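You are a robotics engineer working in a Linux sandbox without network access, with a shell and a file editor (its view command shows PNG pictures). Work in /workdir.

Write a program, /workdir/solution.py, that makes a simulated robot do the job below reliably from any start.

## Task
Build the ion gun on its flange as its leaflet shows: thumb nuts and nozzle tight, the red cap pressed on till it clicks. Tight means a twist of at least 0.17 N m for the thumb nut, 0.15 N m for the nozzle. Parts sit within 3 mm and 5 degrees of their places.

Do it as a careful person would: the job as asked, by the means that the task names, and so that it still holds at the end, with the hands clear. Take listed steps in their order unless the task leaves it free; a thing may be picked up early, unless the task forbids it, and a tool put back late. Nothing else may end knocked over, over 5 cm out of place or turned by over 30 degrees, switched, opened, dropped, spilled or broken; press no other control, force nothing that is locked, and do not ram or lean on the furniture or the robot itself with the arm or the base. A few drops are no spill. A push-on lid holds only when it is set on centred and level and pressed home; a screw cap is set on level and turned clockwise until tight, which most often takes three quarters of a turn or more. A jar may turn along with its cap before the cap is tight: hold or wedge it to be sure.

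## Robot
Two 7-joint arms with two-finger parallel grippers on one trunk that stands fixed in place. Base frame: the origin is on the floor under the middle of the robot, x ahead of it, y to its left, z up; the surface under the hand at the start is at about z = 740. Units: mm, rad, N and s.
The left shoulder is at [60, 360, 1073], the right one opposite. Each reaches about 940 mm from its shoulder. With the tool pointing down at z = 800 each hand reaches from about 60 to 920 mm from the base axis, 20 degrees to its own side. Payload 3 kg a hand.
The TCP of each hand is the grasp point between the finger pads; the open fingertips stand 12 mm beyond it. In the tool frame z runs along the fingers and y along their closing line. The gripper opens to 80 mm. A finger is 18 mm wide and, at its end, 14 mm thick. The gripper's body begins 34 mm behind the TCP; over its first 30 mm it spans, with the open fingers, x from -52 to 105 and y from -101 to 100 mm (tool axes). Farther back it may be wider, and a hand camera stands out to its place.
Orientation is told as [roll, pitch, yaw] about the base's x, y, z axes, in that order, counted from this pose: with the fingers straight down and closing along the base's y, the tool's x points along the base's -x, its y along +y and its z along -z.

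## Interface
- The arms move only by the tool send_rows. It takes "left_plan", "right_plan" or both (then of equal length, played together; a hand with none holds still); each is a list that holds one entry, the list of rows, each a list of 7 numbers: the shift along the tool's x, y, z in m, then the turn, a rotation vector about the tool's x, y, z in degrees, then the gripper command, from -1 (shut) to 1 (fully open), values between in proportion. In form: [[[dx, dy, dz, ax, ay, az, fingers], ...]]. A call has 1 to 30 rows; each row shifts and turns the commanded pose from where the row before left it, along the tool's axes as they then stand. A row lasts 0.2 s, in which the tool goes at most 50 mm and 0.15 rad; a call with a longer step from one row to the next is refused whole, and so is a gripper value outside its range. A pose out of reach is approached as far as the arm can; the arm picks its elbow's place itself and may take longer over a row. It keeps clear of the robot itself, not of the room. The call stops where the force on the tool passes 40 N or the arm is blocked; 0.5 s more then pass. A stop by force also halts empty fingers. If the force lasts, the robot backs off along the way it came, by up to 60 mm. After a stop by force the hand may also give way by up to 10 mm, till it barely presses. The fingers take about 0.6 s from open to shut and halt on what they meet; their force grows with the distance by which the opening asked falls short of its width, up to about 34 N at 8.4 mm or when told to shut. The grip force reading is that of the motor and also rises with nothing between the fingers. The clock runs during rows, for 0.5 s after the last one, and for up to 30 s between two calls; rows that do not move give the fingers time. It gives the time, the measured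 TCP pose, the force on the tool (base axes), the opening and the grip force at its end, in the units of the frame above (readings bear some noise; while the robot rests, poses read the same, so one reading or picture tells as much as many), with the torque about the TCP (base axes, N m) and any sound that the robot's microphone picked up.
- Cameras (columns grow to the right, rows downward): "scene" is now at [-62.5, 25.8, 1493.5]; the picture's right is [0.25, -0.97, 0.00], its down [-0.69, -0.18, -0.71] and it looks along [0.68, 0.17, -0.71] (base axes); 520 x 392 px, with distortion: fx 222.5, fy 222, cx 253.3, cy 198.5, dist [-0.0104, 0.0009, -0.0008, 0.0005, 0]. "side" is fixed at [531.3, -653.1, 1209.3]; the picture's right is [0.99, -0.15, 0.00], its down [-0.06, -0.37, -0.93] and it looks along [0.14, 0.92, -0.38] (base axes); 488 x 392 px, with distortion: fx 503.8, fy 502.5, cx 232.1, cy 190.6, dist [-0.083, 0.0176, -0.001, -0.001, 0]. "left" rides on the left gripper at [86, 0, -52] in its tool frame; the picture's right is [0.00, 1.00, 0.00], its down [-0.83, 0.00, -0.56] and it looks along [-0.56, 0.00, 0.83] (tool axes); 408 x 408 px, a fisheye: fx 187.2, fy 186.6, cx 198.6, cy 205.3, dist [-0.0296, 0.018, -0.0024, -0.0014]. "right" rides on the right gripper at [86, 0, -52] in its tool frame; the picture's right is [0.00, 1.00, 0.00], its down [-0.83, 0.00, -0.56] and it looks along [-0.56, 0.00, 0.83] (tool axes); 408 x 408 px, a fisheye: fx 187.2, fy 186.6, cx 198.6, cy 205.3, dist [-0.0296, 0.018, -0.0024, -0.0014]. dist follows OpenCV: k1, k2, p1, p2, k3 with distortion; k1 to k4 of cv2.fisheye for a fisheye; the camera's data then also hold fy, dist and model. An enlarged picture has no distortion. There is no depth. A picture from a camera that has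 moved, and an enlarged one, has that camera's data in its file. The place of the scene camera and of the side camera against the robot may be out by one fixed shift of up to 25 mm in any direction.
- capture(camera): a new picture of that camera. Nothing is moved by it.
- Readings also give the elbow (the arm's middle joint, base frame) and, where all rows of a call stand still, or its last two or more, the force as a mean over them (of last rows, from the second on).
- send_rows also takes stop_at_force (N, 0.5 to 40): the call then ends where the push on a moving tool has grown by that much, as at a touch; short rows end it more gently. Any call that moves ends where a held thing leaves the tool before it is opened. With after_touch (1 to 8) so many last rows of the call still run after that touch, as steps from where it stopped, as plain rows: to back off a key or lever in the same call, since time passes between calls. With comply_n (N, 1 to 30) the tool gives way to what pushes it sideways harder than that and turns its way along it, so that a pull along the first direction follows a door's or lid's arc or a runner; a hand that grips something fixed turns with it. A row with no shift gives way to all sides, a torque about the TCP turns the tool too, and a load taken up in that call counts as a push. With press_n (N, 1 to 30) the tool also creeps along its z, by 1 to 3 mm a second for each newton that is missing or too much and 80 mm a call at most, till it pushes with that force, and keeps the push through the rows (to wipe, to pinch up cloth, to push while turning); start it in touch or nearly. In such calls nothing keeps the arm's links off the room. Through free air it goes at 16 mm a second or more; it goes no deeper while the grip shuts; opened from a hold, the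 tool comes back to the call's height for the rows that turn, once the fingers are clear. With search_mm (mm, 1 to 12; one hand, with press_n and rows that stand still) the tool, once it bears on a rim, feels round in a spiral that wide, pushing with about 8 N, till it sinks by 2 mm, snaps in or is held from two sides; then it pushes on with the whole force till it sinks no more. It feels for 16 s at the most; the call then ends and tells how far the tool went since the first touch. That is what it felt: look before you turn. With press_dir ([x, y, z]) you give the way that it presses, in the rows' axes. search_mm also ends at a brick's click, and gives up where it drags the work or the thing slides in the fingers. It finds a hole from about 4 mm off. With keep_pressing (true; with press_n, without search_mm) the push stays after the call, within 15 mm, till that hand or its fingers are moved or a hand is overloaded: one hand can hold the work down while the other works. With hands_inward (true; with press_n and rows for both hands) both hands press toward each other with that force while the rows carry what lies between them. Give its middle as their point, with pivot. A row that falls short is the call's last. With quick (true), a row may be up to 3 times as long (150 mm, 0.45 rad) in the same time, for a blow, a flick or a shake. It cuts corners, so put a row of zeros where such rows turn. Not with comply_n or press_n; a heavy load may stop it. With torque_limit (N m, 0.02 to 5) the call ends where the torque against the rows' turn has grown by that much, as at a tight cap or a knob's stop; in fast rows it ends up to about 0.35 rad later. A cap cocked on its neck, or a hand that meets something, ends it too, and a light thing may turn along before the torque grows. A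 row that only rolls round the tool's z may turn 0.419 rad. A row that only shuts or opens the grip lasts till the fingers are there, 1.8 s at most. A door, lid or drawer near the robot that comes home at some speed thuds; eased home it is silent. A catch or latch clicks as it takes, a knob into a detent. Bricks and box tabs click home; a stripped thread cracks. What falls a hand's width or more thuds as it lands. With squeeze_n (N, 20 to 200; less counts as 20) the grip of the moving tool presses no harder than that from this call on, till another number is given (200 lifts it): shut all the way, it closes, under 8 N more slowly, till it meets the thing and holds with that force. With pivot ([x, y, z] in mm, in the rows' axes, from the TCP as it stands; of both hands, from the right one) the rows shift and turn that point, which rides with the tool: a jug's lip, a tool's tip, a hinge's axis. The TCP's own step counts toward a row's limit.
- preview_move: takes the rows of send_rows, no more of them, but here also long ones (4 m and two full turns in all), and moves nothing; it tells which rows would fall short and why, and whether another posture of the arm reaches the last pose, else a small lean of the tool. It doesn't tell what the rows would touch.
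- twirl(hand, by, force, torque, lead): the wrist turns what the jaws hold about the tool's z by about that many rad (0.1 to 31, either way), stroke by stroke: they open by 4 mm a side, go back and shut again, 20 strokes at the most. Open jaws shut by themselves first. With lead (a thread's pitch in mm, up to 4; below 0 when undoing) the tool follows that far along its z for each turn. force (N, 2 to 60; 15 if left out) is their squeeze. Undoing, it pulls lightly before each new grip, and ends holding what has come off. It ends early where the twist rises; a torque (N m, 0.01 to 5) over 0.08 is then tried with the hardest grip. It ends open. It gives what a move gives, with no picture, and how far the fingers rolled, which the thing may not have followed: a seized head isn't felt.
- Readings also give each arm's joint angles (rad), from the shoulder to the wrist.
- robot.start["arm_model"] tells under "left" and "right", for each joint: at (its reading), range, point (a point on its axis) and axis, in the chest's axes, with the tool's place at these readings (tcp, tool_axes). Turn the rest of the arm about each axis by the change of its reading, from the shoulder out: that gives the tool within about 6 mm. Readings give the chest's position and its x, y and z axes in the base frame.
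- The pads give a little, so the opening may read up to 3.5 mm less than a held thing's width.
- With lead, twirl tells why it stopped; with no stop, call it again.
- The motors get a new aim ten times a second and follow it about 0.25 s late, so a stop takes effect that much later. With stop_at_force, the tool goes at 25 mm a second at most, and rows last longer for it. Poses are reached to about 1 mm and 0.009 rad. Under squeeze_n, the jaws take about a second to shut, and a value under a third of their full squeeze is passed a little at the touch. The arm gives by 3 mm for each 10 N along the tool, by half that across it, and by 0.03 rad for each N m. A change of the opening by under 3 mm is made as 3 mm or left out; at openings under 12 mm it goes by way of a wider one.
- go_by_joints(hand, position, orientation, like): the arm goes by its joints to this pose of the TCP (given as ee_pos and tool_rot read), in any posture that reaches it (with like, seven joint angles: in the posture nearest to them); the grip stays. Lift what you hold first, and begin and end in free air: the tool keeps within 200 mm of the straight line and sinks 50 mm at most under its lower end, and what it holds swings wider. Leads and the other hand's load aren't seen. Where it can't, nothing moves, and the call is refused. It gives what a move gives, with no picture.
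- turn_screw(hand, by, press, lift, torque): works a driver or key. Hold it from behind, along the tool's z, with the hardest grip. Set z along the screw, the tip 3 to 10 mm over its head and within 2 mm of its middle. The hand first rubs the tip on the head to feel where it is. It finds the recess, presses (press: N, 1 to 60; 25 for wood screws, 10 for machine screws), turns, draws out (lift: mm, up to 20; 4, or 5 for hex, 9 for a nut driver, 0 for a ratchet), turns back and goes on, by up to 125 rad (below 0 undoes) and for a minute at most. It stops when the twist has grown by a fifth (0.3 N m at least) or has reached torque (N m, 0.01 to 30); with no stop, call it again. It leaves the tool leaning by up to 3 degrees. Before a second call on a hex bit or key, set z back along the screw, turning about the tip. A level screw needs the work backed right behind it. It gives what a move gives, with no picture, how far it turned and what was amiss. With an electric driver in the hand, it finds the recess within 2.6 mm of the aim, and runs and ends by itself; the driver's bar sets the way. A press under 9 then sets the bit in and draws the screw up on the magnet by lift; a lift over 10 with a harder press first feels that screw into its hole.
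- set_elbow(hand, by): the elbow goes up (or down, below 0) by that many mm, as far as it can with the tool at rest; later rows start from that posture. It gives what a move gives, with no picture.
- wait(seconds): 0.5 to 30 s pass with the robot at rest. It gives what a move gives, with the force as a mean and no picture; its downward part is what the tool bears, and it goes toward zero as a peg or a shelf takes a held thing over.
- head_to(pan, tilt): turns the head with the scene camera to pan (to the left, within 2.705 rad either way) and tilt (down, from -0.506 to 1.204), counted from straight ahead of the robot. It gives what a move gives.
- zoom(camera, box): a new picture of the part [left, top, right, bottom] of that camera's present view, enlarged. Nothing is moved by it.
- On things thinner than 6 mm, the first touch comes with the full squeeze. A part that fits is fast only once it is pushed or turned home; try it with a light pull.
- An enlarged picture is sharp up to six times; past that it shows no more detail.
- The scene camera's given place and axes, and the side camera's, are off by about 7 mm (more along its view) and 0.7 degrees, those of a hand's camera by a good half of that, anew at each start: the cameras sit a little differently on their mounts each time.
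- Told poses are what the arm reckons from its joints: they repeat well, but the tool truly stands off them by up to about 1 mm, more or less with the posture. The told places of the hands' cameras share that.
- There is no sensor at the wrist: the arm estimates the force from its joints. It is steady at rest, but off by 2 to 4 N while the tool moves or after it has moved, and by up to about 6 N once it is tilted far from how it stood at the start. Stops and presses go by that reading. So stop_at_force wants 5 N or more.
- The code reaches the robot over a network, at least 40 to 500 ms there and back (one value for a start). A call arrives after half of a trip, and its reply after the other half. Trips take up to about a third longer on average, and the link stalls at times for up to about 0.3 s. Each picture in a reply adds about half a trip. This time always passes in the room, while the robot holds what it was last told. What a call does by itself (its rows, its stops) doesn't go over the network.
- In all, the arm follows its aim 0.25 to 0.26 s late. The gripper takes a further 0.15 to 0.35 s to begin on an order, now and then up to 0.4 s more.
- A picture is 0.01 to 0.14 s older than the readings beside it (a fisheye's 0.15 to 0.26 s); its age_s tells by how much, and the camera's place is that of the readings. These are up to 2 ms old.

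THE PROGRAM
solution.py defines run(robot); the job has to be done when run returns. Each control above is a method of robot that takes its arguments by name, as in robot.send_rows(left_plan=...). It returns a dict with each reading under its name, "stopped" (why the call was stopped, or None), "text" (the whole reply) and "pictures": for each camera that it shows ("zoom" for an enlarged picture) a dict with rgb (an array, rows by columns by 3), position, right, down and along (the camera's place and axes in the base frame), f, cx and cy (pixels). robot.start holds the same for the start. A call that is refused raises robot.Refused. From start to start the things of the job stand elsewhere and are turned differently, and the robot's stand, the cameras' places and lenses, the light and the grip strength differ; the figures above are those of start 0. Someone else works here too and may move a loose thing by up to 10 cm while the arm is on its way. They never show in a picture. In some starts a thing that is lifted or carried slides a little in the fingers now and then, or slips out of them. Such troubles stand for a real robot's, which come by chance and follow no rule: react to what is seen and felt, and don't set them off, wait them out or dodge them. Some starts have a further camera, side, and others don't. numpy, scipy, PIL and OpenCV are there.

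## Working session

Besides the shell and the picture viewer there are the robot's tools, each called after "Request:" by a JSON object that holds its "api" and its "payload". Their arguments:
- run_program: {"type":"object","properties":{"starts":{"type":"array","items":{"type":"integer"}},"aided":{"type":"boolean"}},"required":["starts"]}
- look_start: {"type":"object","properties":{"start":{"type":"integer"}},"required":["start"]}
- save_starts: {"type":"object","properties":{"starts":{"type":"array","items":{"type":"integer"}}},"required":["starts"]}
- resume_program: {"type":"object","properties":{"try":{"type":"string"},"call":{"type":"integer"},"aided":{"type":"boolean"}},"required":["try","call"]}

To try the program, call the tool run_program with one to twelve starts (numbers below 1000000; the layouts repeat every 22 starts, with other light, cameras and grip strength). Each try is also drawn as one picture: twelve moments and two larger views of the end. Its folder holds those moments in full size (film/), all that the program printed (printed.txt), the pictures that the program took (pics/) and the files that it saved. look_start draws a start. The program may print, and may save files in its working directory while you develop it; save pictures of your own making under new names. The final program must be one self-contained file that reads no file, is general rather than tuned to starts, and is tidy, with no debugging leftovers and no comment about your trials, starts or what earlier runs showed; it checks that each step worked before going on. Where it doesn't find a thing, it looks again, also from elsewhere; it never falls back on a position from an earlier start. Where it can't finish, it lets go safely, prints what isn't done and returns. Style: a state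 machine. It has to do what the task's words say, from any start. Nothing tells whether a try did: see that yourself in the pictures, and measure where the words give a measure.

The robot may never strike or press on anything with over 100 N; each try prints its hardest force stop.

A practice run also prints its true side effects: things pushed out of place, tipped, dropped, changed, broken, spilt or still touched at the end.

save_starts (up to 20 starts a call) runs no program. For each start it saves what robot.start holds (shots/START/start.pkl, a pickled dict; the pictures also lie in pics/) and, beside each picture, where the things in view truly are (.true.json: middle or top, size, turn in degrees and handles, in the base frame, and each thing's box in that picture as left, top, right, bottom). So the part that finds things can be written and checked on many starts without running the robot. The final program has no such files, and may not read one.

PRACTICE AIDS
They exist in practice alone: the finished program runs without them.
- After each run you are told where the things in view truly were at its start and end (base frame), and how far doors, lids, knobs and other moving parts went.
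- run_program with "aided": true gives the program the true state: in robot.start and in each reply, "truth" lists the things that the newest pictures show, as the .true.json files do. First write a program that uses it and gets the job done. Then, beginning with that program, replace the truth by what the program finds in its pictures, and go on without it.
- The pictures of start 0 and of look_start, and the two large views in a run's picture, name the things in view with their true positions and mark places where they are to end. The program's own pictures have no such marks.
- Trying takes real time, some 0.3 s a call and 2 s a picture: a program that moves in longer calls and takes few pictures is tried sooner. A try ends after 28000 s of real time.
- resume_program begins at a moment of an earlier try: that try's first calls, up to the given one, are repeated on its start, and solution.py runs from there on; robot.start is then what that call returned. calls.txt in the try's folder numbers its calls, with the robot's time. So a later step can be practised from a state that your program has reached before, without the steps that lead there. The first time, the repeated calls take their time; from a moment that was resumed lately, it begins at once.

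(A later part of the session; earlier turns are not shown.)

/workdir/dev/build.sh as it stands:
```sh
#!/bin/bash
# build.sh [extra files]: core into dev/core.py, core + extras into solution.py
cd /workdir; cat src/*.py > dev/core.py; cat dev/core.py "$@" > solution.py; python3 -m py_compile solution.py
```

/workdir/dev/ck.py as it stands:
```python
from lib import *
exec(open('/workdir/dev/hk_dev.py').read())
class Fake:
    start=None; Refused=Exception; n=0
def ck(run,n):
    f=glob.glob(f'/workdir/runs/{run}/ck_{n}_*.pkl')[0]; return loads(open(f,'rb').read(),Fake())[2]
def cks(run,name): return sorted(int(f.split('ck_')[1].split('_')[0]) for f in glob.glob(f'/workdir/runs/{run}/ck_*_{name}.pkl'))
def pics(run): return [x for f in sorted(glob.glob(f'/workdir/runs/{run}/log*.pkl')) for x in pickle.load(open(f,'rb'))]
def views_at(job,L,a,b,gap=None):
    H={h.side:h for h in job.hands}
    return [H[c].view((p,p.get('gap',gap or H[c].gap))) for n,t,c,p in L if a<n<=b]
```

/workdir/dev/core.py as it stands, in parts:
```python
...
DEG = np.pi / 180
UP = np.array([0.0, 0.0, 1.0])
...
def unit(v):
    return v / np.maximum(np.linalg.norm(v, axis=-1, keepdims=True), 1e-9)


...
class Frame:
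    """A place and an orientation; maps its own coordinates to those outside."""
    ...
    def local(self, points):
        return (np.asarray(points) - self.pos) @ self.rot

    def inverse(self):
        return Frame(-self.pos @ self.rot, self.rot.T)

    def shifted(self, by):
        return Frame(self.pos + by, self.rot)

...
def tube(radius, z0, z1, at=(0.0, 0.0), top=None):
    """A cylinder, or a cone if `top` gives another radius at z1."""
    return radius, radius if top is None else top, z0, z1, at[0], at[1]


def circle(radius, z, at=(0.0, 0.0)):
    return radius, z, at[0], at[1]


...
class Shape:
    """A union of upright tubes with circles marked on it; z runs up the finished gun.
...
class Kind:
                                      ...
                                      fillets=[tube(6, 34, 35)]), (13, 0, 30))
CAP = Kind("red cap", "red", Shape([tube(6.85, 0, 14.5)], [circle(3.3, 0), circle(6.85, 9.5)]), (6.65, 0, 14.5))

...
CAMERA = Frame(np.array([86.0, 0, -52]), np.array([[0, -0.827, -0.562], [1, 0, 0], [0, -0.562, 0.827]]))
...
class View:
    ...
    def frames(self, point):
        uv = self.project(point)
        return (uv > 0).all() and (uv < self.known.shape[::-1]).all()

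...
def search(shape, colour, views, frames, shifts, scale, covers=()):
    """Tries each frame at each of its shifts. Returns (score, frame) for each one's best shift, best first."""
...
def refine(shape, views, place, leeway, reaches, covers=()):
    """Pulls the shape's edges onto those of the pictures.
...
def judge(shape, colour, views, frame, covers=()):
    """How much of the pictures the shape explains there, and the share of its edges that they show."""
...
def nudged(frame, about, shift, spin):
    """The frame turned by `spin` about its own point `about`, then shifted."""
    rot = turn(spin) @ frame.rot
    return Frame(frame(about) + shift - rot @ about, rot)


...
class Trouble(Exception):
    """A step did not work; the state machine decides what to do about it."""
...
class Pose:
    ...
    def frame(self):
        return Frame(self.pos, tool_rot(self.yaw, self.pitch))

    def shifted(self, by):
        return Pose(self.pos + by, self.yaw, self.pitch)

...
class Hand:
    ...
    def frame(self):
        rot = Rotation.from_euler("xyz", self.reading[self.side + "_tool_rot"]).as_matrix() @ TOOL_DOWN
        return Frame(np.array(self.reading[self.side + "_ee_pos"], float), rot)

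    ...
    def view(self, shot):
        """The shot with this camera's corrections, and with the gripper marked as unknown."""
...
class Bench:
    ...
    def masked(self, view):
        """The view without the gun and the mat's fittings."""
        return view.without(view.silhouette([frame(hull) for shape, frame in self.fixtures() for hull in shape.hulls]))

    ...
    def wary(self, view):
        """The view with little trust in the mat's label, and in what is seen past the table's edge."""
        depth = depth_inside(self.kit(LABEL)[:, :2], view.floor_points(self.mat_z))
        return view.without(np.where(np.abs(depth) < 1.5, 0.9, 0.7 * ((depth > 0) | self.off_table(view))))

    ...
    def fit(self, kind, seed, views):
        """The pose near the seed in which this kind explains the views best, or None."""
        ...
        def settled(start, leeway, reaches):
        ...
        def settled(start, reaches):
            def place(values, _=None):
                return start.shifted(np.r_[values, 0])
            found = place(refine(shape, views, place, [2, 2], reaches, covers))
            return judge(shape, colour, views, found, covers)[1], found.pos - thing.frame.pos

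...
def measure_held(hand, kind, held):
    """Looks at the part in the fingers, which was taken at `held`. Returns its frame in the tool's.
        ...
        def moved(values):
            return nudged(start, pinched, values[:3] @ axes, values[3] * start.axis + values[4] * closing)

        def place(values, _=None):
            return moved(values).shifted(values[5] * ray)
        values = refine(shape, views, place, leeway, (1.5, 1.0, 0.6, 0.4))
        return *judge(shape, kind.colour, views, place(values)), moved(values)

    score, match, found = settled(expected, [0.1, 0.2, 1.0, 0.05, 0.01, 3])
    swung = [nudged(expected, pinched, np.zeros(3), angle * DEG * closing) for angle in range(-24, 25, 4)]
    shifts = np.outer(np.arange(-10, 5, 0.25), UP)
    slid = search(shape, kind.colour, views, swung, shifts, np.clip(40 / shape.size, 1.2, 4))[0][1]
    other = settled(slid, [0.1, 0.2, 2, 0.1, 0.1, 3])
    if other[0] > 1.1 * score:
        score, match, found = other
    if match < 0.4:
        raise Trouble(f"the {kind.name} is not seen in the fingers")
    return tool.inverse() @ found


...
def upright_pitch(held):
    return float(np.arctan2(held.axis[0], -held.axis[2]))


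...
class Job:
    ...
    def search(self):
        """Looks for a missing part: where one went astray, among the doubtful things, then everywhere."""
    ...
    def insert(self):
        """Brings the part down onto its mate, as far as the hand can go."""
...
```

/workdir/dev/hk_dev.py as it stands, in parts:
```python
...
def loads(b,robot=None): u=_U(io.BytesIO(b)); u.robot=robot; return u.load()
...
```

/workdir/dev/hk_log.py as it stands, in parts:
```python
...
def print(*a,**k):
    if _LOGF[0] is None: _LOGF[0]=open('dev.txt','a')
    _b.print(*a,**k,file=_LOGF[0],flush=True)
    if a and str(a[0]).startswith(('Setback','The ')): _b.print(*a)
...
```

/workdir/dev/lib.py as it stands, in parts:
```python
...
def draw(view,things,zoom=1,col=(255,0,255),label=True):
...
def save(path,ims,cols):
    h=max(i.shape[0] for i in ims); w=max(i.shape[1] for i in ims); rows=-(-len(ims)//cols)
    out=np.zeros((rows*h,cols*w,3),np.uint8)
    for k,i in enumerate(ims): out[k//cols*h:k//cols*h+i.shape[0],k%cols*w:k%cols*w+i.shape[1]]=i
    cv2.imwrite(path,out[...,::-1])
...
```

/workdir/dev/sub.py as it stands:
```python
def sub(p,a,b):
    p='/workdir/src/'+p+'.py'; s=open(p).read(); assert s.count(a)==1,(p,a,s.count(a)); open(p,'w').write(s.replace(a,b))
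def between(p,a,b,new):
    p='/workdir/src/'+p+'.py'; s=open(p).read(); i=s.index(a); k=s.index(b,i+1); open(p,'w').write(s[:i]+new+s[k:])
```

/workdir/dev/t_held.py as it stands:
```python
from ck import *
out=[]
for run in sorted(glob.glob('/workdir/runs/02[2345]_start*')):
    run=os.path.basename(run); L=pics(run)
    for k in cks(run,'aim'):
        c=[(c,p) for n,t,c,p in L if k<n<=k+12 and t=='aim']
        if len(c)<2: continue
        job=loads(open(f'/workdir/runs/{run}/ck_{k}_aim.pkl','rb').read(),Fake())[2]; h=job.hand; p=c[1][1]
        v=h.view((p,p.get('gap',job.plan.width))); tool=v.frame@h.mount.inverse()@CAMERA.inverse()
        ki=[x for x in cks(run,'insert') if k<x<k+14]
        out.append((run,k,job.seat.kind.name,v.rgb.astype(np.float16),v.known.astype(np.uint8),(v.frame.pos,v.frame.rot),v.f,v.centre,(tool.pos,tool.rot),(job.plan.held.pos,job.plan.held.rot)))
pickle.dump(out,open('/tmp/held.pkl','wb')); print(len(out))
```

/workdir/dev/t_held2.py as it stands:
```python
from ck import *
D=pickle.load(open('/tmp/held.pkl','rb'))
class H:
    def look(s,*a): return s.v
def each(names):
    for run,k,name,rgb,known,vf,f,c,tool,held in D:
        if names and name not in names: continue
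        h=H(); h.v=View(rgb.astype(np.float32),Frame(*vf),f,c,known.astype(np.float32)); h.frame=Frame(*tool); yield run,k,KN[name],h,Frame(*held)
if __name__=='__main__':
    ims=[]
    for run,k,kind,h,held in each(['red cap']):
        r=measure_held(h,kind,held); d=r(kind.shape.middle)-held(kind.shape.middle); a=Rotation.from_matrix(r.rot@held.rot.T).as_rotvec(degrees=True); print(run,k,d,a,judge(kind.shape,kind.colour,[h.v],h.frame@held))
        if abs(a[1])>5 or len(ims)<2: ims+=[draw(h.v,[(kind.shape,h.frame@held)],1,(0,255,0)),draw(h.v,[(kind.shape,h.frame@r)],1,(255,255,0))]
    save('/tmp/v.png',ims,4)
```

View /tmp/v.png

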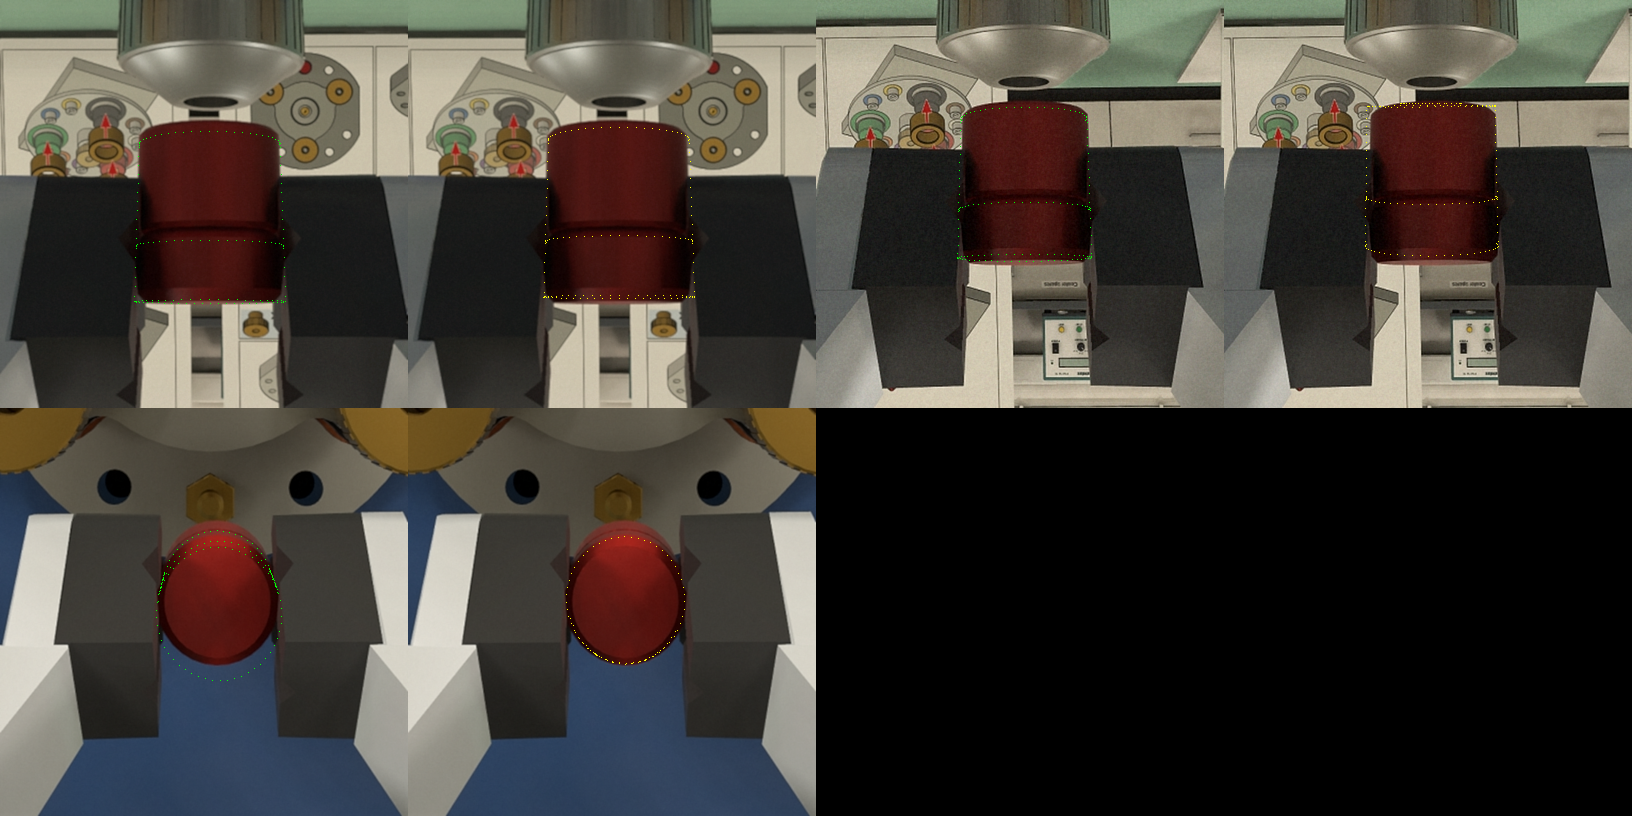

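```bash
cd /workdir/dev && python3 - <<'EOF'
s=open('t_held.py').read()
s=s.replace("    for k in cks(run,'aim'):","""    C={}
    for k in cks(run,'verify'):
        job=loads(open(f'/workdir/runs/{run}/ck_{k}_verify.pkl','rb').read(),Fake())[2]; h=job.hand
        ps=[p for n,t,c,p in L if n==k+1]
        if ps: C.setdefault(h.side,[]).append(h.frame.inverse()@h.view((ps[0],30)).frame@h.mount.inverse())
    C={s:Frame(np.mean([f.pos for f in v],0),Rotation.from_matrix([f.rot for f in v]).mean().as_matrix()) for s,v in C.items()}
    if C and '023' in run: print(run,[(s,f.pos,Rotation.from_matrix(f.rot@CAMERA.rot.T).as_rotvec(degrees=True)) for s,f in C.items()])
    for k in cks(run,'aim'):""").replace("@CAMERA.inverse()\n        ki","@C[h.side].inverse()\n        ki").replace("p=c[1][1]\n","p=c[1][1]\n        if h.side not in C: continue\n")
open('t_held.py','w').write(s)
s=open('t_held2.py').read()
s=s.replace("print(run,k,d,a,judge(kind.shape,kind.colour,[h.v],h.frame@held))","print(run,k,round(upright_pitch(held)/DEG),d,a,np.array(judge(kind.shape,kind.colour,[h.v],h.frame@held)))").replace("abs(a[1])>5 or len(ims)<2","abs(a[1])>5 or upright_pitch(held)>0 or abs(d).max()>1")
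open('t_held2.py','w').write(s)
EOF
python3 t_held.py; python3 t_held2.py
```

```text
023_start14 [('left', array([ 85.79,  -0.16, -53.05]), array([ 0.02, -0.01, -0.04])), ('right', array([ 85.58,   0.09, -52.  ]), array([-0.04, -0.01, -0.04]))]
023_start15 [('left', array([ 85.81,   0.08, -52.9 ]), array([ 0.02, -0.  , -0.02])), ('right', array([ 85.51,   0.02, -51.88]), array([-0.06, -0.  ,  0.01]))]
023_start16 [('left', array([ 85.76,  -0.06, -53.02]), array([-0.03, -0.  , -0.02])), ('right', array([ 85.69,  -0.  , -51.83]), array([ 0.01, -0.09, -0.03]))]
023_start17 [('left', array([ 85.95,  -0.04, -52.78]), array([-0.  ,  0.05,  0.09])), ('right', array([ 85.67,   0.04, -51.83]), array([ 0.02, -0.06,  0.08]))]
023_start18 [('left', array([ 85.87,  -0.02, -52.92]), array([ 0.03, -0.06, -0.03])), ('right', array([ 85.54,   0.12, -52.14]), array([-0.08,  0.05, -0.02]))]
023_start4 [('left', array([ 85.79,  -0.05, -53.03]), array([-0.01, -0.09,  0.05])), ('right', array([ 85.48,   0.39, -52.24]), array([0.04, 0.03, 0.08]))]
023_start5 [('left', array([ 85.81,  -0.01, -52.8 ]), array([-0.01, -0.06, -0.02])), ('right', array([ 85.35,  -0.29, -51.5 ]), array([-0.03, -0.01, -0.07]))]
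023_start6 [('left', array([ 85.83,   0.07, -52.95]), array([-0.04,  0.  , -0.01])), ('right', array([ 85.6 ,   0.03, -51.91]), array([ 0.04, -0.  , -0.02]))]
023_start8 [('left', array([ 85.83,  -0.12, -52.85]), array([-0.01,  0.  , -0.05])), ('right', array([ 85.51,   0.04, -52.  ]), array([ 0.02, -0.04, -0.05]))]
023_start9 [('left', array([ 85.76,   0.05, -52.87]), array([-0.01,  0.02, -0.04])), ('right', array([ 85.53,  -0.2 , -51.82]), array([-0.06, -0.02, -0.  ]))]
498
022_start10 859 -30 [0.12 0.1  0.15] [0.23 0.25 0.41] [29.67  0.33]
022_start11 1063 -30 [-0.14 -0.01 -0.23] [-0.02 -0.15 -0.03] [33.62  0.41]
022_start12 1018 -30 [ 0.03 -0.02  0.  ] [-0.04  0.25 -0.07] [33.1   0.39]
022_start13 1086 48 [-3.59 -0.07  0.08] [  0.69 -15.52  -0.43] [60.25  0.85]
022_start7 1061 45 [ 0.35  0.15 -0.42] [-0.39 -0.27  0.39] [50.42  0.68]
023_start14 967 -30 [0.09 0.02 0.1 ] [0.04 0.21 0.07] [29.93  0.34]
023_start15 1157 45 [-1.48 -0.03  1.74] [-0.    0.31  0.  ] [27.22  0.38]
023_start16 1145 -30 [-0.29  0.08 -0.54] [0.14 0.16 0.24] [33.33  0.43]
023_start17 1001 -30 [ 0.   -0.05 -0.07] [-0.13  0.42 -0.22] [30.63  0.38]
023_start18 1097 -30 [-0.24  0.1  -0.35] [ 0.17 -0.36  0.3 ] [47.35  0.63]
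023_start5 1011 -30 [ 0.    0.04 -0.06] [-0.06  0.3  -0.1 ] [32.05  0.44]
023_start6 989 48 [ 0.14 -0.01 -0.17] [ 0.01 -0.02 -0.01] [57.97  0.87]
023_start8 1138 -30 [ 0.1  -0.06  0.13] [-0.14  0.17 -0.24] [45.03  0.56]
023_start9 1002 -30 [-0.07 -0.06 -0.1 ] [-0.18 -0.14 -0.32] [33.3   0.42]
025_start0 988 -30 [ 1.15  0.06 -0.1 ] [ 0.59 11.28  0.81] [36.93  0.44]
025_start1 1038 45 [-1.18 -0.06  1.33] [-0.05  0.1   0.05] [36.7   0.51]
025_start11 1063 -30 [-0.02  0.02 -0.01] [ 0.03 -0.13  0.05] [42.51  0.57]
025_start14 928 -30 [-0.19  0.03 -0.29] [ 0.08 -0.19  0.14] [30.4   0.35]
025_start2 981 -30 [ 1.07 -0.06  0.01] [-0.44 11.19 -0.61] [30.52  0.37]
025_start3 1073 -30 [0.   0.05 0.02] [ 0.11 -0.11  0.19] [44.18  0.59]
025_start4 987 45 [ 0.41  0.01 -0.48] [-0.01 -0.03  0.01] [56.73  0.76]
025_start5 1015 -30 [ 1.12  0.01 -0.01] [-0.02 10.97 -0.03] [32.08  0.44]
025_start8 1034 -30 [0.   0.01 0.  ] [0.03 0.01 0.04] [48.35  0.65]
```

View /tmp/v.png

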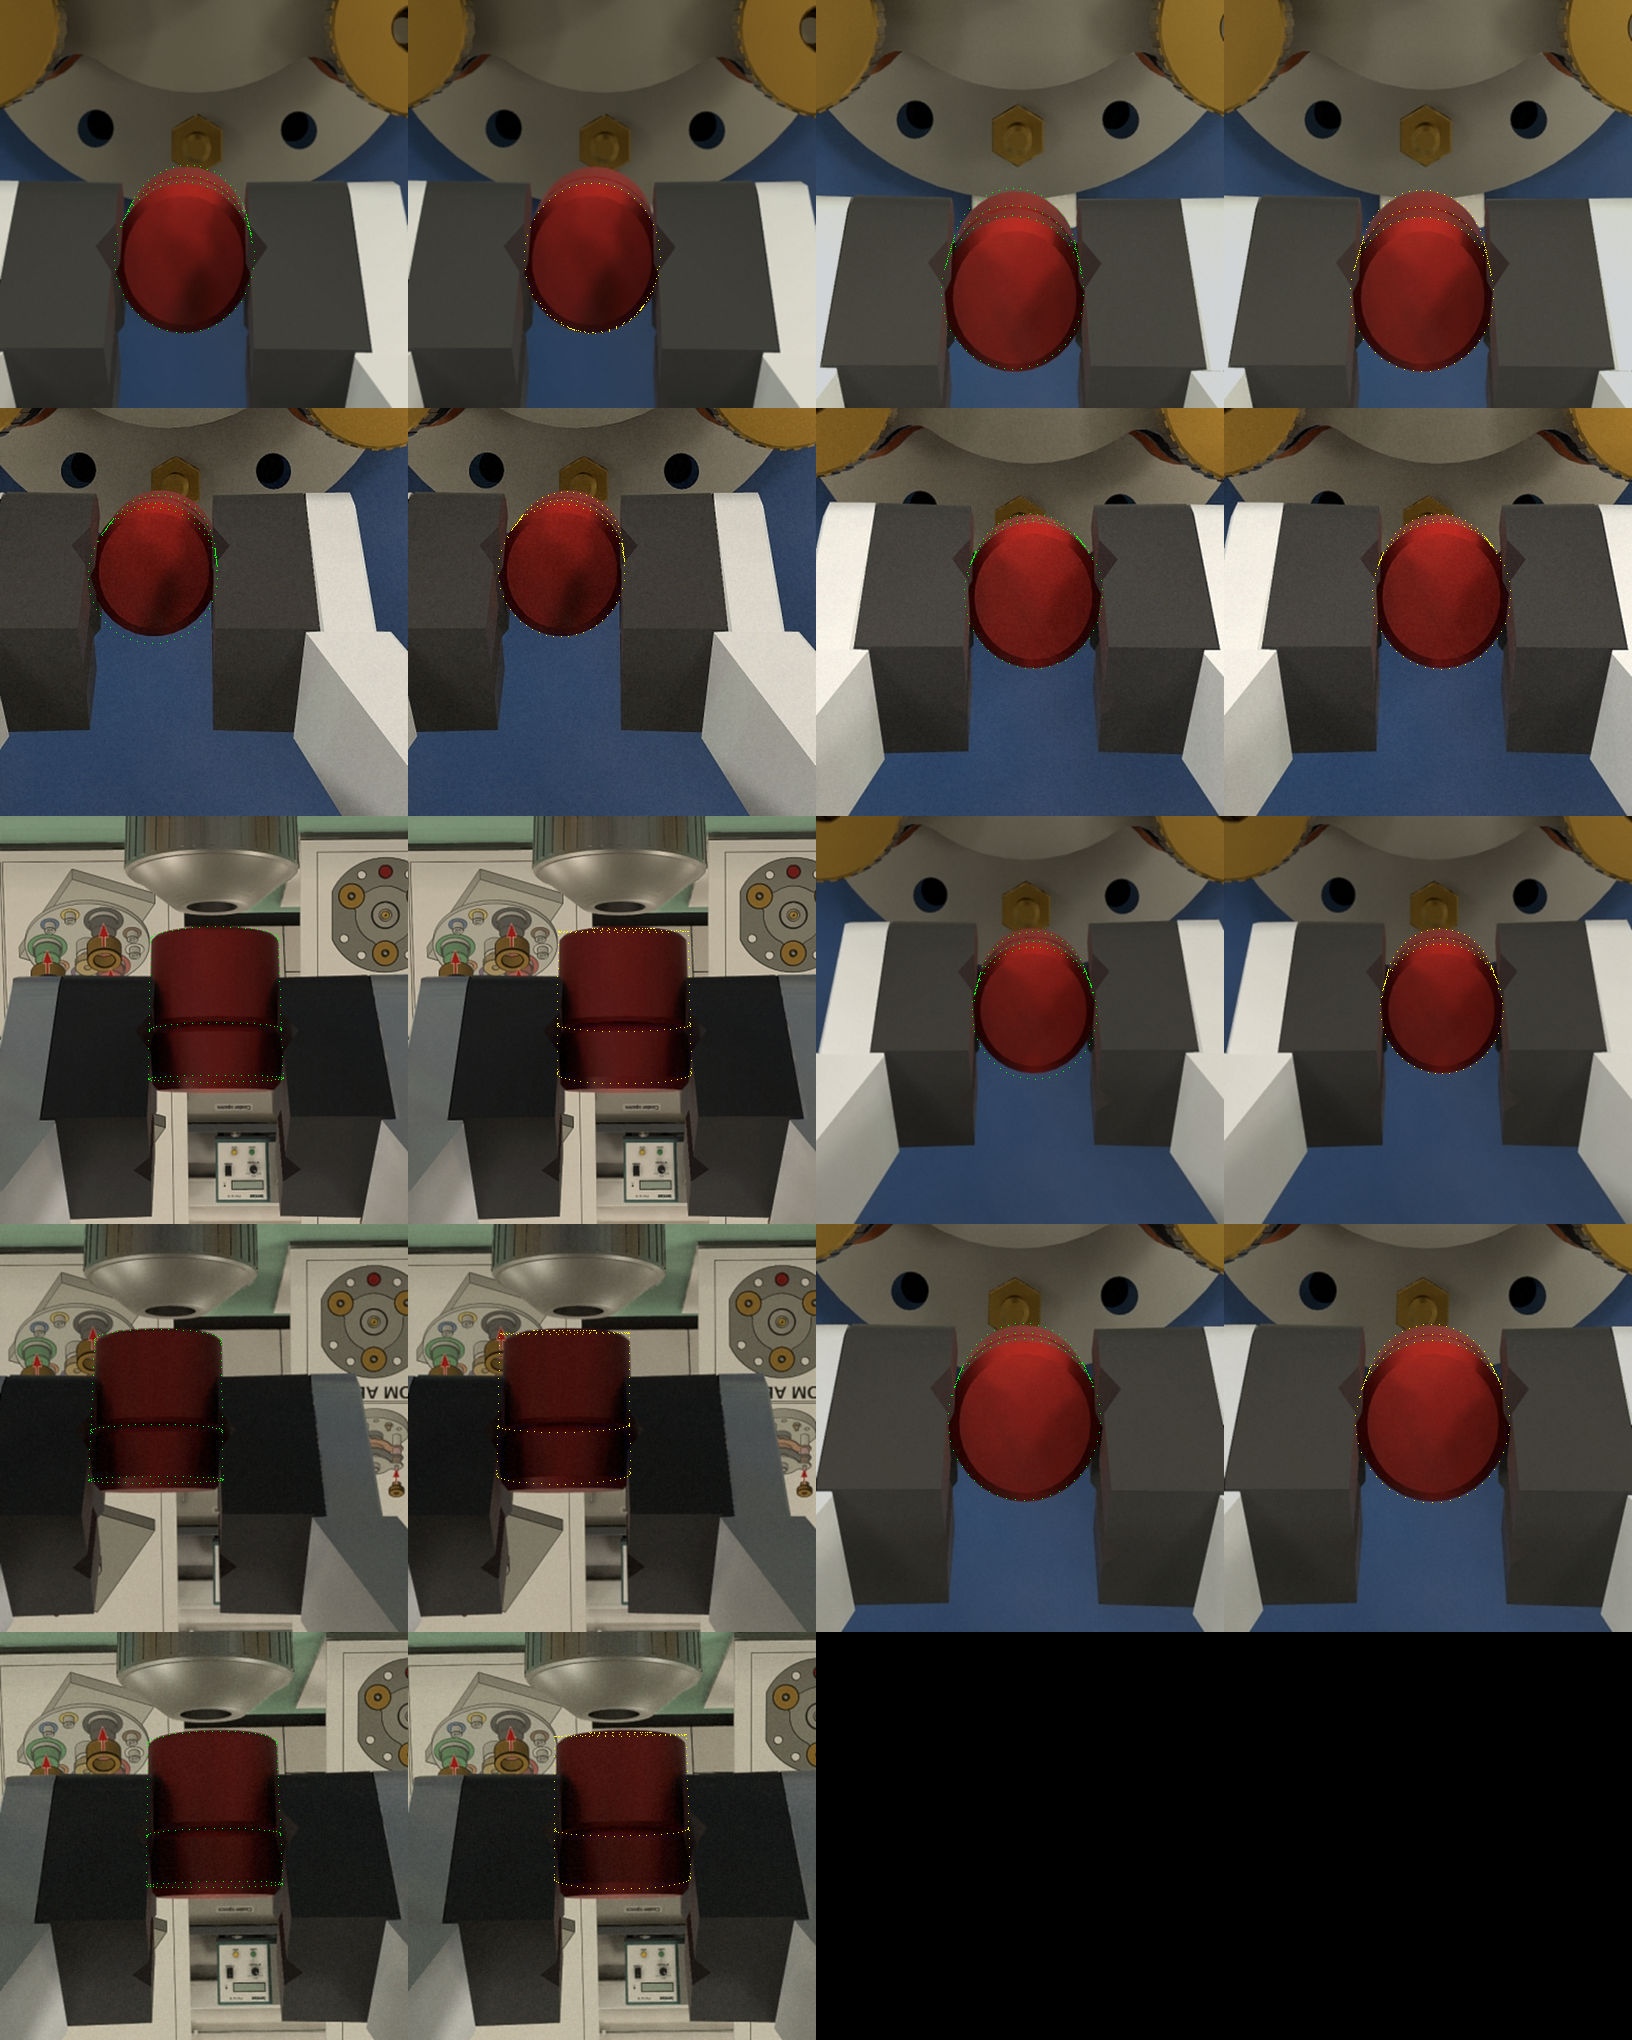

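```bash
cd /workdir/dev && cat > /tmp/f1.py <<'EOF'
import sys; sys.path.insert(0,'/workdir/dev')
from t_held2 import *
E=list(each(['red cap']))
def settle(shape,h,held):
    tool=h.frame; expected=tool@held; views=[h.v]
    ray, closing = unit(expected(shape.middle) - views[0].frame.pos), tool.rot[:, 1]
    axes, pinched = np.stack([np.cross(closing, UP), closing, UP]), expected.local(tool((0, 0, 6)))
    def place(values,_=None): return nudged(expected, pinched, values[:3] @ axes, values[4] * closing).shifted(values[5]*ray)
    v=refine(shape, views, place, [0.1, 0.2, 1.0, 0.05, 0.01, 3], (1.5, 1.0, 0.6, 0.4))
    return (*judge(shape,'red',views,place(v)),v[2])
def ev(shape):
    A=np.array([(*settle(shape,h,held),upright_pitch(held)>0) for _,_,_,h,held in E]); s=A[:,3]==0
    return np.r_[A[s,1].min(),A[s,1].mean(),A[s,2].mean(),A[~s,1].min(),A[~s,1].mean()]
print('old',ev(CAP.shape))
for z0,z1,zt,rt,g in product((0,0.3),(13.6,13.9),(14.5,14.8),(5.9,),((9.5,),(9.0,),(8.8,10.2))):
    print(z0,z1,zt,rt,g,ev(Shape([tube(6.85,z0,z1),tube(6.85,z1,zt,top=rt)],[circle(3.3,0)]+[circle(6.85,x) for x in g],bevel=0)))
v=E[13][3].v; cv2.imwrite('/tmp/v.png',cv2.resize(np.clip(255*(np.hstack([E[k][3].v.rgb[80:320,110:300] for k in (0,9,12)])/255)**.5,0,255).astype(np.uint8),None,fx=2.5,fy=2.5)[...,::-1])
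EOF
python3 /tmp/f1.py
```

```text
old [0.47 0.6  0.14 0.79 0.82]
0 13.6 14.5 5.9 (9.5,) [0.42 0.64 0.24 0.59 0.78]
0 13.6 14.5 5.9 (9.0,) [0.41 0.65 0.24 0.58 0.76]
0 13.6 14.5 5.9 (8.8, 10.2) [0.31 0.52 0.21 0.6  0.76]
0 13.6 14.8 5.9 (9.5,) [0.6  0.65 0.1  0.6  0.78]
0 13.6 14.8 5.9 (9.0,) [0.6  0.67 0.11 0.59 0.76]
0 13.6 14.8 5.9 (8.8, 10.2) [0.32 0.48 0.08 0.61 0.76]
0 13.9 14.5 5.9 (9.5,) [0.49 0.58 0.24 0.58 0.77]
0 13.9 14.5 5.9 (9.0,) [0.51 0.58 0.25 0.56 0.75]
0 13.9 14.5 5.9 (8.8, 10.2) [0.37 0.46 0.21 0.58 0.76]
0 13.9 14.8 5.9 (9.5,) [0.67 0.73 0.09 0.58 0.77]
0 13.9 14.8 5.9 (9.0,) [0.66 0.73 0.1  0.56 0.76]
0 13.9 14.8 5.9 (8.8, 10.2) [0.33 0.52 0.08 0.58 0.76]
0.3 13.6 14.5 5.9 (9.5,) [0.41 0.61 0.1  0.59 0.78]
0.3 13.6 14.5 5.9 (9.0,) [0.37 0.63 0.11 0.57 0.76]
0.3 13.6 14.5 5.9 (8.8, 10.2) [0.3  0.47 0.08 0.59 0.76]
0.3 13.6 14.8 5.9 (9.5,) [ 0.56  0.64 -0.02  0.6   0.78]
0.3 13.6 14.8 5.9 (9.0,) [ 0.49  0.63 -0.01  0.59  0.77]
0.3 13.6 14.8 5.9 (8.8, 10.2) [ 0.36  0.45 -0.05  0.6   0.77]
0.3 13.9 14.5 5.9 (9.5,) [0.44 0.56 0.1  0.57 0.76]
0.3 13.9 14.5 5.9 (9.0,) [0.46 0.57 0.12 0.55 0.76]
0.3 13.9 14.5 5.9 (8.8, 10.2) [0.35 0.44 0.08 0.57 0.75]
0.3 13.9 14.8 5.9 (9.5,) [ 0.64  0.72 -0.03  0.58  0.77]
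0.3 13.9 14.8 5.9 (9.0,) [ 0.6   0.7  -0.02  0.56  0.77]
0.3 13.9 14.8 5.9 (8.8, 10.2) [ 0.39  0.52 -0.06  0.57  0.76]
```

View /tmp/v.png

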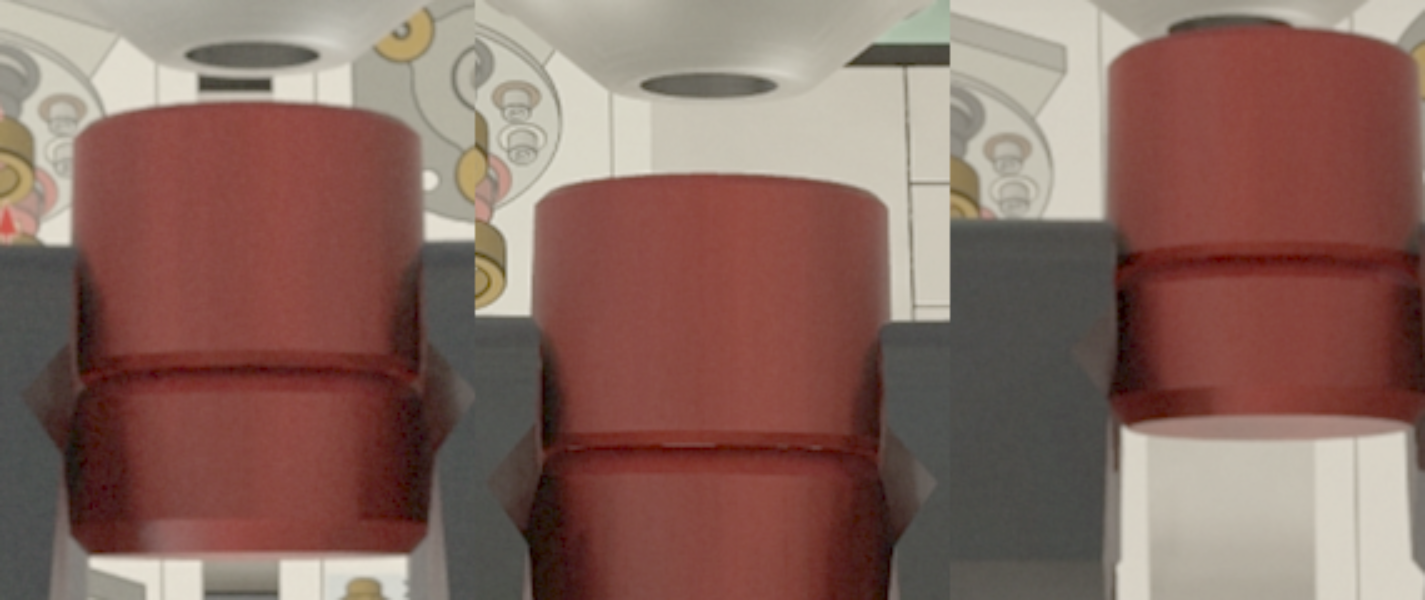

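```bash
cd /workdir/dev && cat > t_held3.py <<'EOF'
from t_held2 import *
import collections
S=collections.Counter(); rng=np.random.default_rng(1)
for run,k,kind,h,held in each([]):
    m=kind.shape.middle
    r=measure_held(h,kind,held); d=r(m)-held(m); a=Rotation.from_matrix(r.rot@held.rot.T).as_rotvec(degrees=True)
    if abs(a[1])>1.5 or np.linalg.norm(d)>1.5: print(run,k,kind.name,round(upright_pitch(held)/DEG),d,a)
    if rng.random()<0.35 or kind is CAP:
      w=h.frame@r; pin=w.local(h.frame((0,0,6)))
      for tag,fake in (('slid',w.shifted(3*UP)),('swung',nudged(w,pin,np.zeros(3),rng.choice([-1,1])*12*DEG*h.frame.rot[:,1]))):
        try: q=measure_held(h,kind,h.frame.inverse()@fake); e=(h.frame@q).pos-w.pos; S[tag,'ok' if np.linalg.norm(e[:2])<1.2 and abs(e[2])<1.5 and abs(Rotation.from_matrix(r.rot@q.rot.T).as_rotvec(degrees=True)[1])<5 else 'off']+=1
        except Trouble: S[tag,'unseen']+=1
print(sorted(S.items()))
EOF
python3 t_held3.py | tail -1; cat > /tmp/ed5.py <<'EOF'
import sys; sys.path.insert(0,'/workdir/dev')
from sub import *
sub('b_shapes','''CAP = Kind("red cap", "red", Shape([tube(6.85, 0, 14.5)], [circle(3.3, 0), circle(6.85, 9.5)]), (6.65, 0, 14.5))''',
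'''CAP = Kind("red cap", "red", Shape([tube(6.85, 0, 13.9), tube(6.85, 13.9, 14.8, top=5.9)],
                                   [circle(3.3, 0), circle(6.85, 9.3)], bevel=0), (6.65, 0, 14.5))''')
between('e_bench','    score, match, found = settled(expected, [0.1','        raise Trouble(f"the {kind.name} is not seen in','''    score, match, found = settled(expected, [0.1, 0.2, 1.0, 0.05, 0.01, 3])
    shifts = np.outer(np.arange(-10, 5, 0.25), UP)
    for swings, leeway, margin in (([0], 0.01, 1.1), (range(-24, 25, 4), 0.1, 1.25)):
        swung = [nudged(expected, pinched, np.zeros(3), angle * DEG * closing) for angle in swings]
        slid = search(shape, kind.colour, views, swung, shifts, np.clip(40 / shape.size, 1.2, 4))[0][1]
        other = settled(slid, [0.1, 0.2, 2, 0.1, leeway, 3])
        if other[0] > margin * score:
            score, match, found = other
    if match < 0.35:
''')
EOF
python3 /tmp/ed5.py; ./build.sh; cd /workdir/dev; python3 t_held3.py
```

```text
022_start13 321 anode plate 0 [-0.08 -0.03  3.16] [ 0.   -1.14 -0.05]
023_start15 354 anode plate 0 [-0.01  0.09  3.53] [ 0.   -0.07 -0.04]
023_start15 1157 red cap 45 [-2.51 -0.03  2.53] [-0.02  0.07  0.02]
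023_start16 650 short spacer 0 [-0.    0.02  1.57] [-0.   -0.07  0.06]
023_start17 144 ring magnet -8 [0.5  0.08 3.78] [ 0.04 -0.3   0.25]
023_start8 282 anode plate 0 [ 0.01 -0.13  3.33] [-0.    0.08 -0.04]
024_start17 121 ring magnet -30 [-2.55  0.   -4.59] [-0.01  0.69 -0.01]
024_start2 119 ring magnet -30 [ 2.99 -0.1   2.29] [-0.75 12.39 -1.02]Traceback (most recent call last):
  File "/workdir/dev/t_held3.py", line 6, in <module>
    r=measure_held(h,kind,held); d=r(m)-held(m); a=Rotation.from_matrix(r.rot@held.rot.T).as_rotvec(degrees=True)
  File "/workdir/dev/core.py", line 1182, in measure_held
    raise Trouble(f"the {kind.name} is not seen in the fingers")
core.Trouble: the cathode is not seen in the fingers
Traceback (most recent call last):
  File "/workdir/dev/t_held3.py", line 6, in <module>
    r=measure_held(h,kind,held); d=r(m)-held(m); a=Rotation.from_matrix(r.rot@held.rot.T).as_rotvec(degrees=True)
  File "/workdir/dev/core.py", line 1184, in measure_held
    raise Trouble(f"the {kind.name} is not seen in the fingers")
core.Trouble: the ring magnet is not seen in the fingers
```

```bash
cd /workdir/dev && cat > t_capdet.py <<'EOF'
from ck import *
OLD=Shape([tube(6.85, 0, 14.5)], [circle(3.3, 0), circle(6.85, 9.5)]); NEW=CAP.shape
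for run in sorted(glob.glob('/workdir/runs/02[235]_start*')):
    run=os.path.basename(run); L=pics(run); ks=cks(run,'inspect')
    if not L or not ks: continue
    job=loads(open(f'/workdir/runs/{run}/ck_{ks[0]}_inspect.pkl','rb').read(),Fake())[2]; b=job.bench
    sets=[(b,[t for t in b.loose if t.kind is CAP][0],views_at(job,L,0,ks[0])[:32])]
    for k in ks[-6:]:
        job=loads(open(f'/workdir/runs/{run}/ck_{k}_inspect.pkl','rb').read(),Fake())[2]
        if job.thing.kind is CAP: sets.append((job.bench,job.thing,views_at(job,[x for x in L if x[1]=='inspect'],k,k+18)[:3]))
    s=''
    for b,t,V in sets:
        V=[b.wary(b.masked(v)) for v in V if v.frames(t.middle)]; s+=' |'
        for sh in (OLD,NEW):
            CAP.shape=sh; r=b.fit(CAP,t.middle,V); s+=f'  {r.frame.tilt/DEG:3.0f} {r.score:3.0f} {r.match:.2f}'
    print(run[2:3],run[9:],s)
EOF
python3 t_capdet.py
```

```text
2 10  |    0  76 0.86    0  98 0.88 |    0  84 0.91    0 106 0.92
2 11  |  180  73 0.76    0  89 0.85 |    0  84 0.90    0 105 0.90
2 12  |  180  79 0.76    0  97 0.84 |    0  82 0.92    0 105 0.92
2 13  |    0  79 0.91    0 101 0.91 |    0  74 0.86    0  95 0.86
2 15  |    0  78 0.94    0 102 0.94
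2 5  |   90  54 0.63   90  62 0.67
2 7  |  180  73 0.79    0  94 0.90 |    0  79 0.91    0 100 0.91
3 14  |  180  84 0.82    0 105 0.92 |    0  84 0.89    0 106 0.90
3 15  |    0  76 0.90    0  99 0.91 |    0  72 0.83    0  92 0.84
3 16  |    0  77 0.83    0  97 0.84 |    0  85 0.90    0 105 0.89
3 17  |  180  78 0.77    0  98 0.87 |    0  83 0.90    0 101 0.87
3 18  |    0  83 0.90    0 106 0.91 |    0  85 0.90    0 107 0.91
3 4  |  180  74 0.81    0  96 0.91
3 5  |   90  54 0.63   90  62 0.66 |   90  69 0.76   90  78 0.78 |    0  83 0.88    0 105 0.89
3 6  |    0  79 0.95    0 103 0.95 |    0  80 0.89    0 100 0.88
3 8  |   12  35 0.70    0  37 0.67 |    0  41 0.85    0  54 0.86
3 9  |    0  76 0.84    0  96 0.84 |    0  83 0.88    0 105 0.88
5 0  |    0  83 0.95    0 107 0.95 |    0  84 0.89    0 106 0.90
5 1  |    0  72 0.89    0  94 0.90 |    0  78 0.89    0 100 0.90
5 11  |  180  74 0.76    0  92 0.85 |    0  84 0.91    0 105 0.90
5 14  |  180  84 0.82    0 107 0.93 |    0  85 0.91    0 108 0.91
5 19  |    0  77 0.94    0 101 0.94
5 2  |  180  72 0.82    0  90 0.92 |    0  76 0.89    0  94 0.89
5 3  |  180  85 0.83    0 103 0.91 |    0  80 0.91    0 104 0.92
5 4  |    0  74 0.91    0  98 0.92 |    0  75 0.88    0  98 0.88
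5 5  |   90  54 0.63   90  63 0.67 |   90  70 0.77   90  77 0.77 |    0  84 0.89    0 105 0.89
5 8  |   13  36 0.70    0  37 0.67 |    0  41 0.86    0  55 0.87
```

```bash
cd /workdir/dev && sed -i "s/if names and name not in names: continue/if (names and name not in names) or run.startswith('024'): continue/" t_held2.py && (python3 t_held3.py | tail -6; cp core.py /tmp/core_new.py; cp ../bak/core_025.py core.py; python3 t_held3.py | tail -1; cp /tmp/core_new.py core.py)
```

```text
023_start17 144 ring magnet -8 [0.5  0.08 3.78] [ 0.04 -0.3   0.25]
023_start8 282 anode plate 0 [ 0.01 -0.13  3.33] [-0.    0.08 -0.04]
025_start0 939 nozzle 0 [ 0.02 -0.04  2.43] [-0.    0.01 -0.04]
025_start1 1038 red cap 45 [-1.   -0.06  1.13] [-0.05  0.07  0.05]
025_start11 422 medium spacer 0 [-0.01  0.03  1.94] [ 0.   -0.18  0.04]
[(('slid', 'off'), 1), (('slid', 'ok'), 187), (('swung', 'off'), 35), (('swung', 'ok'), 153)]Traceback (most recent call last):
  File "/workdir/dev/t_held3.py", line 6, in <module>
    r=measure_held(h,kind,held); d=r(m)-held(m); a=Rotation.from_matrix(r.rot@held.rot.T).as_rotvec(degrees=True)
  File "/workdir/dev/core.py", line 1178, in measure_held
    raise Trouble(f"the {kind.name} is not seen in the fingers")
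core.Trouble: the cathode is not seen in the fingers
```

```bash
cd /workdir/dev && cat > /tmp/f2.py <<'EOF'
import sys; sys.path.insert(0,'/workdir/dev')
from t_held2 import *
import collections
M=collections.defaultdict(list); J=core.judge; last=[]
def j(*a): r=J(*a); last.append(r); return r
core.judge=j; low=[]
for run,k,kind,h,held in each([]):
    last.clear(); r=measure_held(h,kind,held); m=last[1][1] if last[1][0]>1.1*last[0][0] else last[0][1]; M[kind.name].append((m,last[0][0])); low.append((m,run,k,draw(h.v,[(kind.shape,h.frame@r)])))
for k,v in M.items(): v=np.array(v); print(k,np.sort(v[:,0])[:4],np.sort(v[:,1])[:3])
low.sort(key=lambda x:x[0]); save('/tmp/v.png',[x[3] for x in low[:3]],3); print([x[:3] for x in low[:3]])
EOF
python3 /tmp/f2.py
```

```text
ring magnet [0.73 0.74 0.75 0.76] [-3.86 64.1  65.95]
cathode [0.37 0.49 0.51 0.55] [22.43 30.38 30.58]
long spacer [0.55 0.58 0.6  0.6 ] [53.55 55.96 57.87]
anode plate [0.84 0.85 0.86 0.86] [243.84 256.79 285.83]
medium spacer [0.47 0.5  0.5  0.51] [26.55 50.02 50.92]
extractor plate [0.75 0.76 0.76 0.77] [314.97 329.33 331.28]
short spacer [0.47 0.51 0.51 0.54] [35.48 40.42 40.72]
front plate [0.77 0.79 0.79 0.8 ] [222.73 263.22 269.68]
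thumb nut [0.5  0.52 0.53 0.54] [ 99.55  99.81 100.41]
aperture insert [0.49 0.55 0.55 0.59] [58.48 59.92 60.67]
nozzle [0.71 0.74 0.75 0.75] [59.24 62.7  68.8 ]
red cap [0.66 0.68 0.69 0.7 ] [47.12 48.61 50.41]
[(np.float64(0.3729523452923886), '022_start10', 150), (np.float64(0.46503251959928854), '025_start2', 408), (np.float64(0.4731036443412976), '023_start17', 608)]
```

View /tmp/v.png

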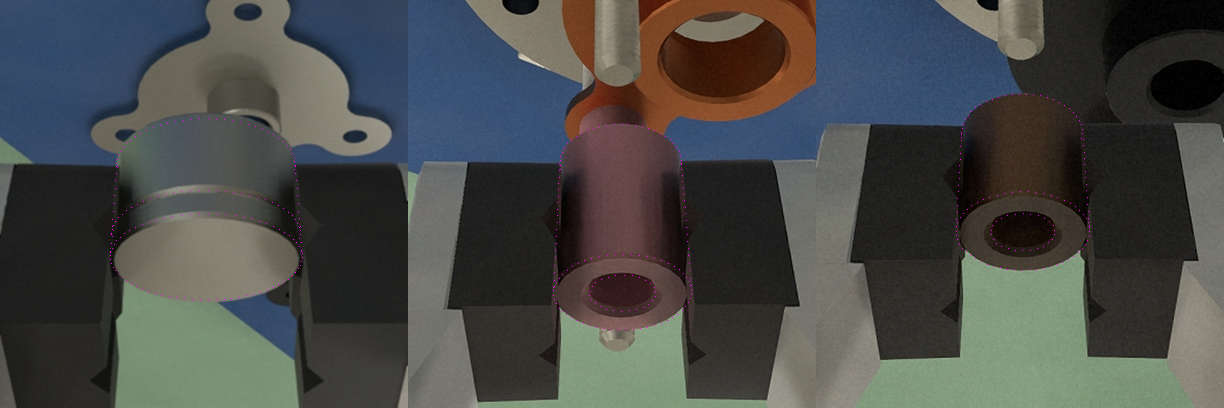

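```bash
cd /workdir && python3 - <<'EOF'
import sys; sys.path.insert(0,'/workdir/dev')
from sub import *
sub('e_bench','''    if match < 0.35:
        raise Trouble(f"the {kind.name} is not seen in''','''    if match < 0.25:
        raise Trouble(f"the {kind.name} is not seen in''')
EOF
grep -l "twist 0.1. False" runs/02[35]*/dev.txt | while read f; do echo "== $f"; grep -B3 -A2 "twist 0.1. False" $f | grep -v STOP | cut -c1-110; done | head -70
```

```text
== runs/023_start15/dev.txt
[744 t1211 l] insert cpu 142 wall 2447 
    lower to 65.0: foot 65.3 off [ 0.83 -0.58] F [3.6 0.9 1. ]
[745 t1213 l] tighten cpu 142 wall 2457 foot 65.3 F [3.6 0.9 1. ]
    twist 0.19 False 0.25 g 27.2 23.8 [742.1 127.5 855.3]
    twist 0.19 False 0.16 g 29.2 23.8 [742.1 126.9 855.1]
    twist 0.19 True -0.14 g 29.0 24.1 [741.8 127.3 854.6]
== runs/023_start17/dev.txt
[748 t1310 r] tighten cpu 137 wall 2919 foot 65.4 F [-0.4 -0.3 -0.4]
    twist 0.19 True -0.33 g 31.8 23.9 [712.7  48.8 853.6]
    twist 0.19 False -0.15 g 30.1 23.6 [712.3  48.7 853.5]
    twist 0.19 True -0.32 g 30.2 23.9 [712.7  48.8 853.5]
== runs/025_start3/dev.txt
[884 t1314 r] insert cpu 143 wall 3432 
    lower to 65.0: foot 66.8 off [-0.65 -0.83] F [-1.4 -1.5  4.3]
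[885 t1316 r] tighten cpu 143 wall 3441 foot 66.8 F [-1.4 -1.5  4.3]
    twist 0.19 False -0.12 g 21.7 24.1 [711.   74.3 853.8]
    twist 0.19 True -0.07 g 22.2 23.8 [710.8  74.8 853.6]
== runs/025_start4/dev.txt
[654 t767 l] insert cpu 117 wall 1820 
    lower to 65.0: foot 66.1 off [ 0.3  -0.12] F [ 0.3 -0.1  0.6]
[655 t768 l] tighten cpu 117 wall 1828 foot 66.1 F [ 0.3 -0.1  0.6]
    twist 0.19 False -0.04 g 23.8 24.2 [749.1  64.4 855.5]
    twist 0.19 True 0.05 g 24.2 23.8 [749.2  64.3 856.1]
--
[719 t900 r] tighten cpu 121 wall 2389 foot 65.5 F [0.3 0.6 0.8]
    twist 0.19 True -0.17 g 24.4 23.7 [693.2  99.5 855.2]
    twist 0.19 False 0.04 g 24.0 24.2 [693.4  99.5 854.5]
    twist 0.19 True -0.16 g 23.8 23.7 [693.4  99.7 854.7]
--
[806 t1055 r] insert cpu 127 wall 3071 
    lower to 65.0: foot 64.8 off [-0.62  0.8 ] F [-0.2  3.3 -0.8]
[807 t1057 r] tighten cpu 127 wall 3080 foot 64.8 F [-0.2  3.3 -0.8]
    twist 0.19 False 0.03 g 24.0 23.7 [689.2  33.3 856.1]
    twist 0.19 True -0.17 g 24.2 23.5 [689.8  33.3 856.3]
--
[944 t1267 l] insert cpu 137 wall 3807 
    lower to 63.6: foot 64.3 off [-0.12 -0.02] F [ 1.5 -0.8  3.6]
[945 t1268 l] tighten cpu 137 wall 3820 foot 64.3 F [ 1.5 -0.8  3.6]
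    twist 0.17 False 0.04 g 24.1 26.4 [710.3  65.5 867. ]
    twist 0.17 True -0.2 g 23.6 25.8 [710.1  65.6 867.1]
== runs/025_start8/dev.txt
[731 t1210 r] tighten cpu 135 wall 2887 foot 66.5 F [-2.3  4.6  4.6]
    twist 0.19 True 0.04 g 25.6 24.1 [693.   84.4 854.3]
    twist 0.19 False -0.01 g 25.3 23.8 [692.7  84.5 854.1]
    twist 0.19 False 0.03 g 24.4 23.8 [692.6  84.4 854.1]
    twist 0.19 True -0.13 g 24.6 24.1 [693.   84.3 854.4]
    twist 0.19 False -0.01 g 24.6 23.8 [693.3  84.9 854. ]
    twist 0.19 True -0.15 g 24.8 24.1 [693.   84.7 854.3]
```

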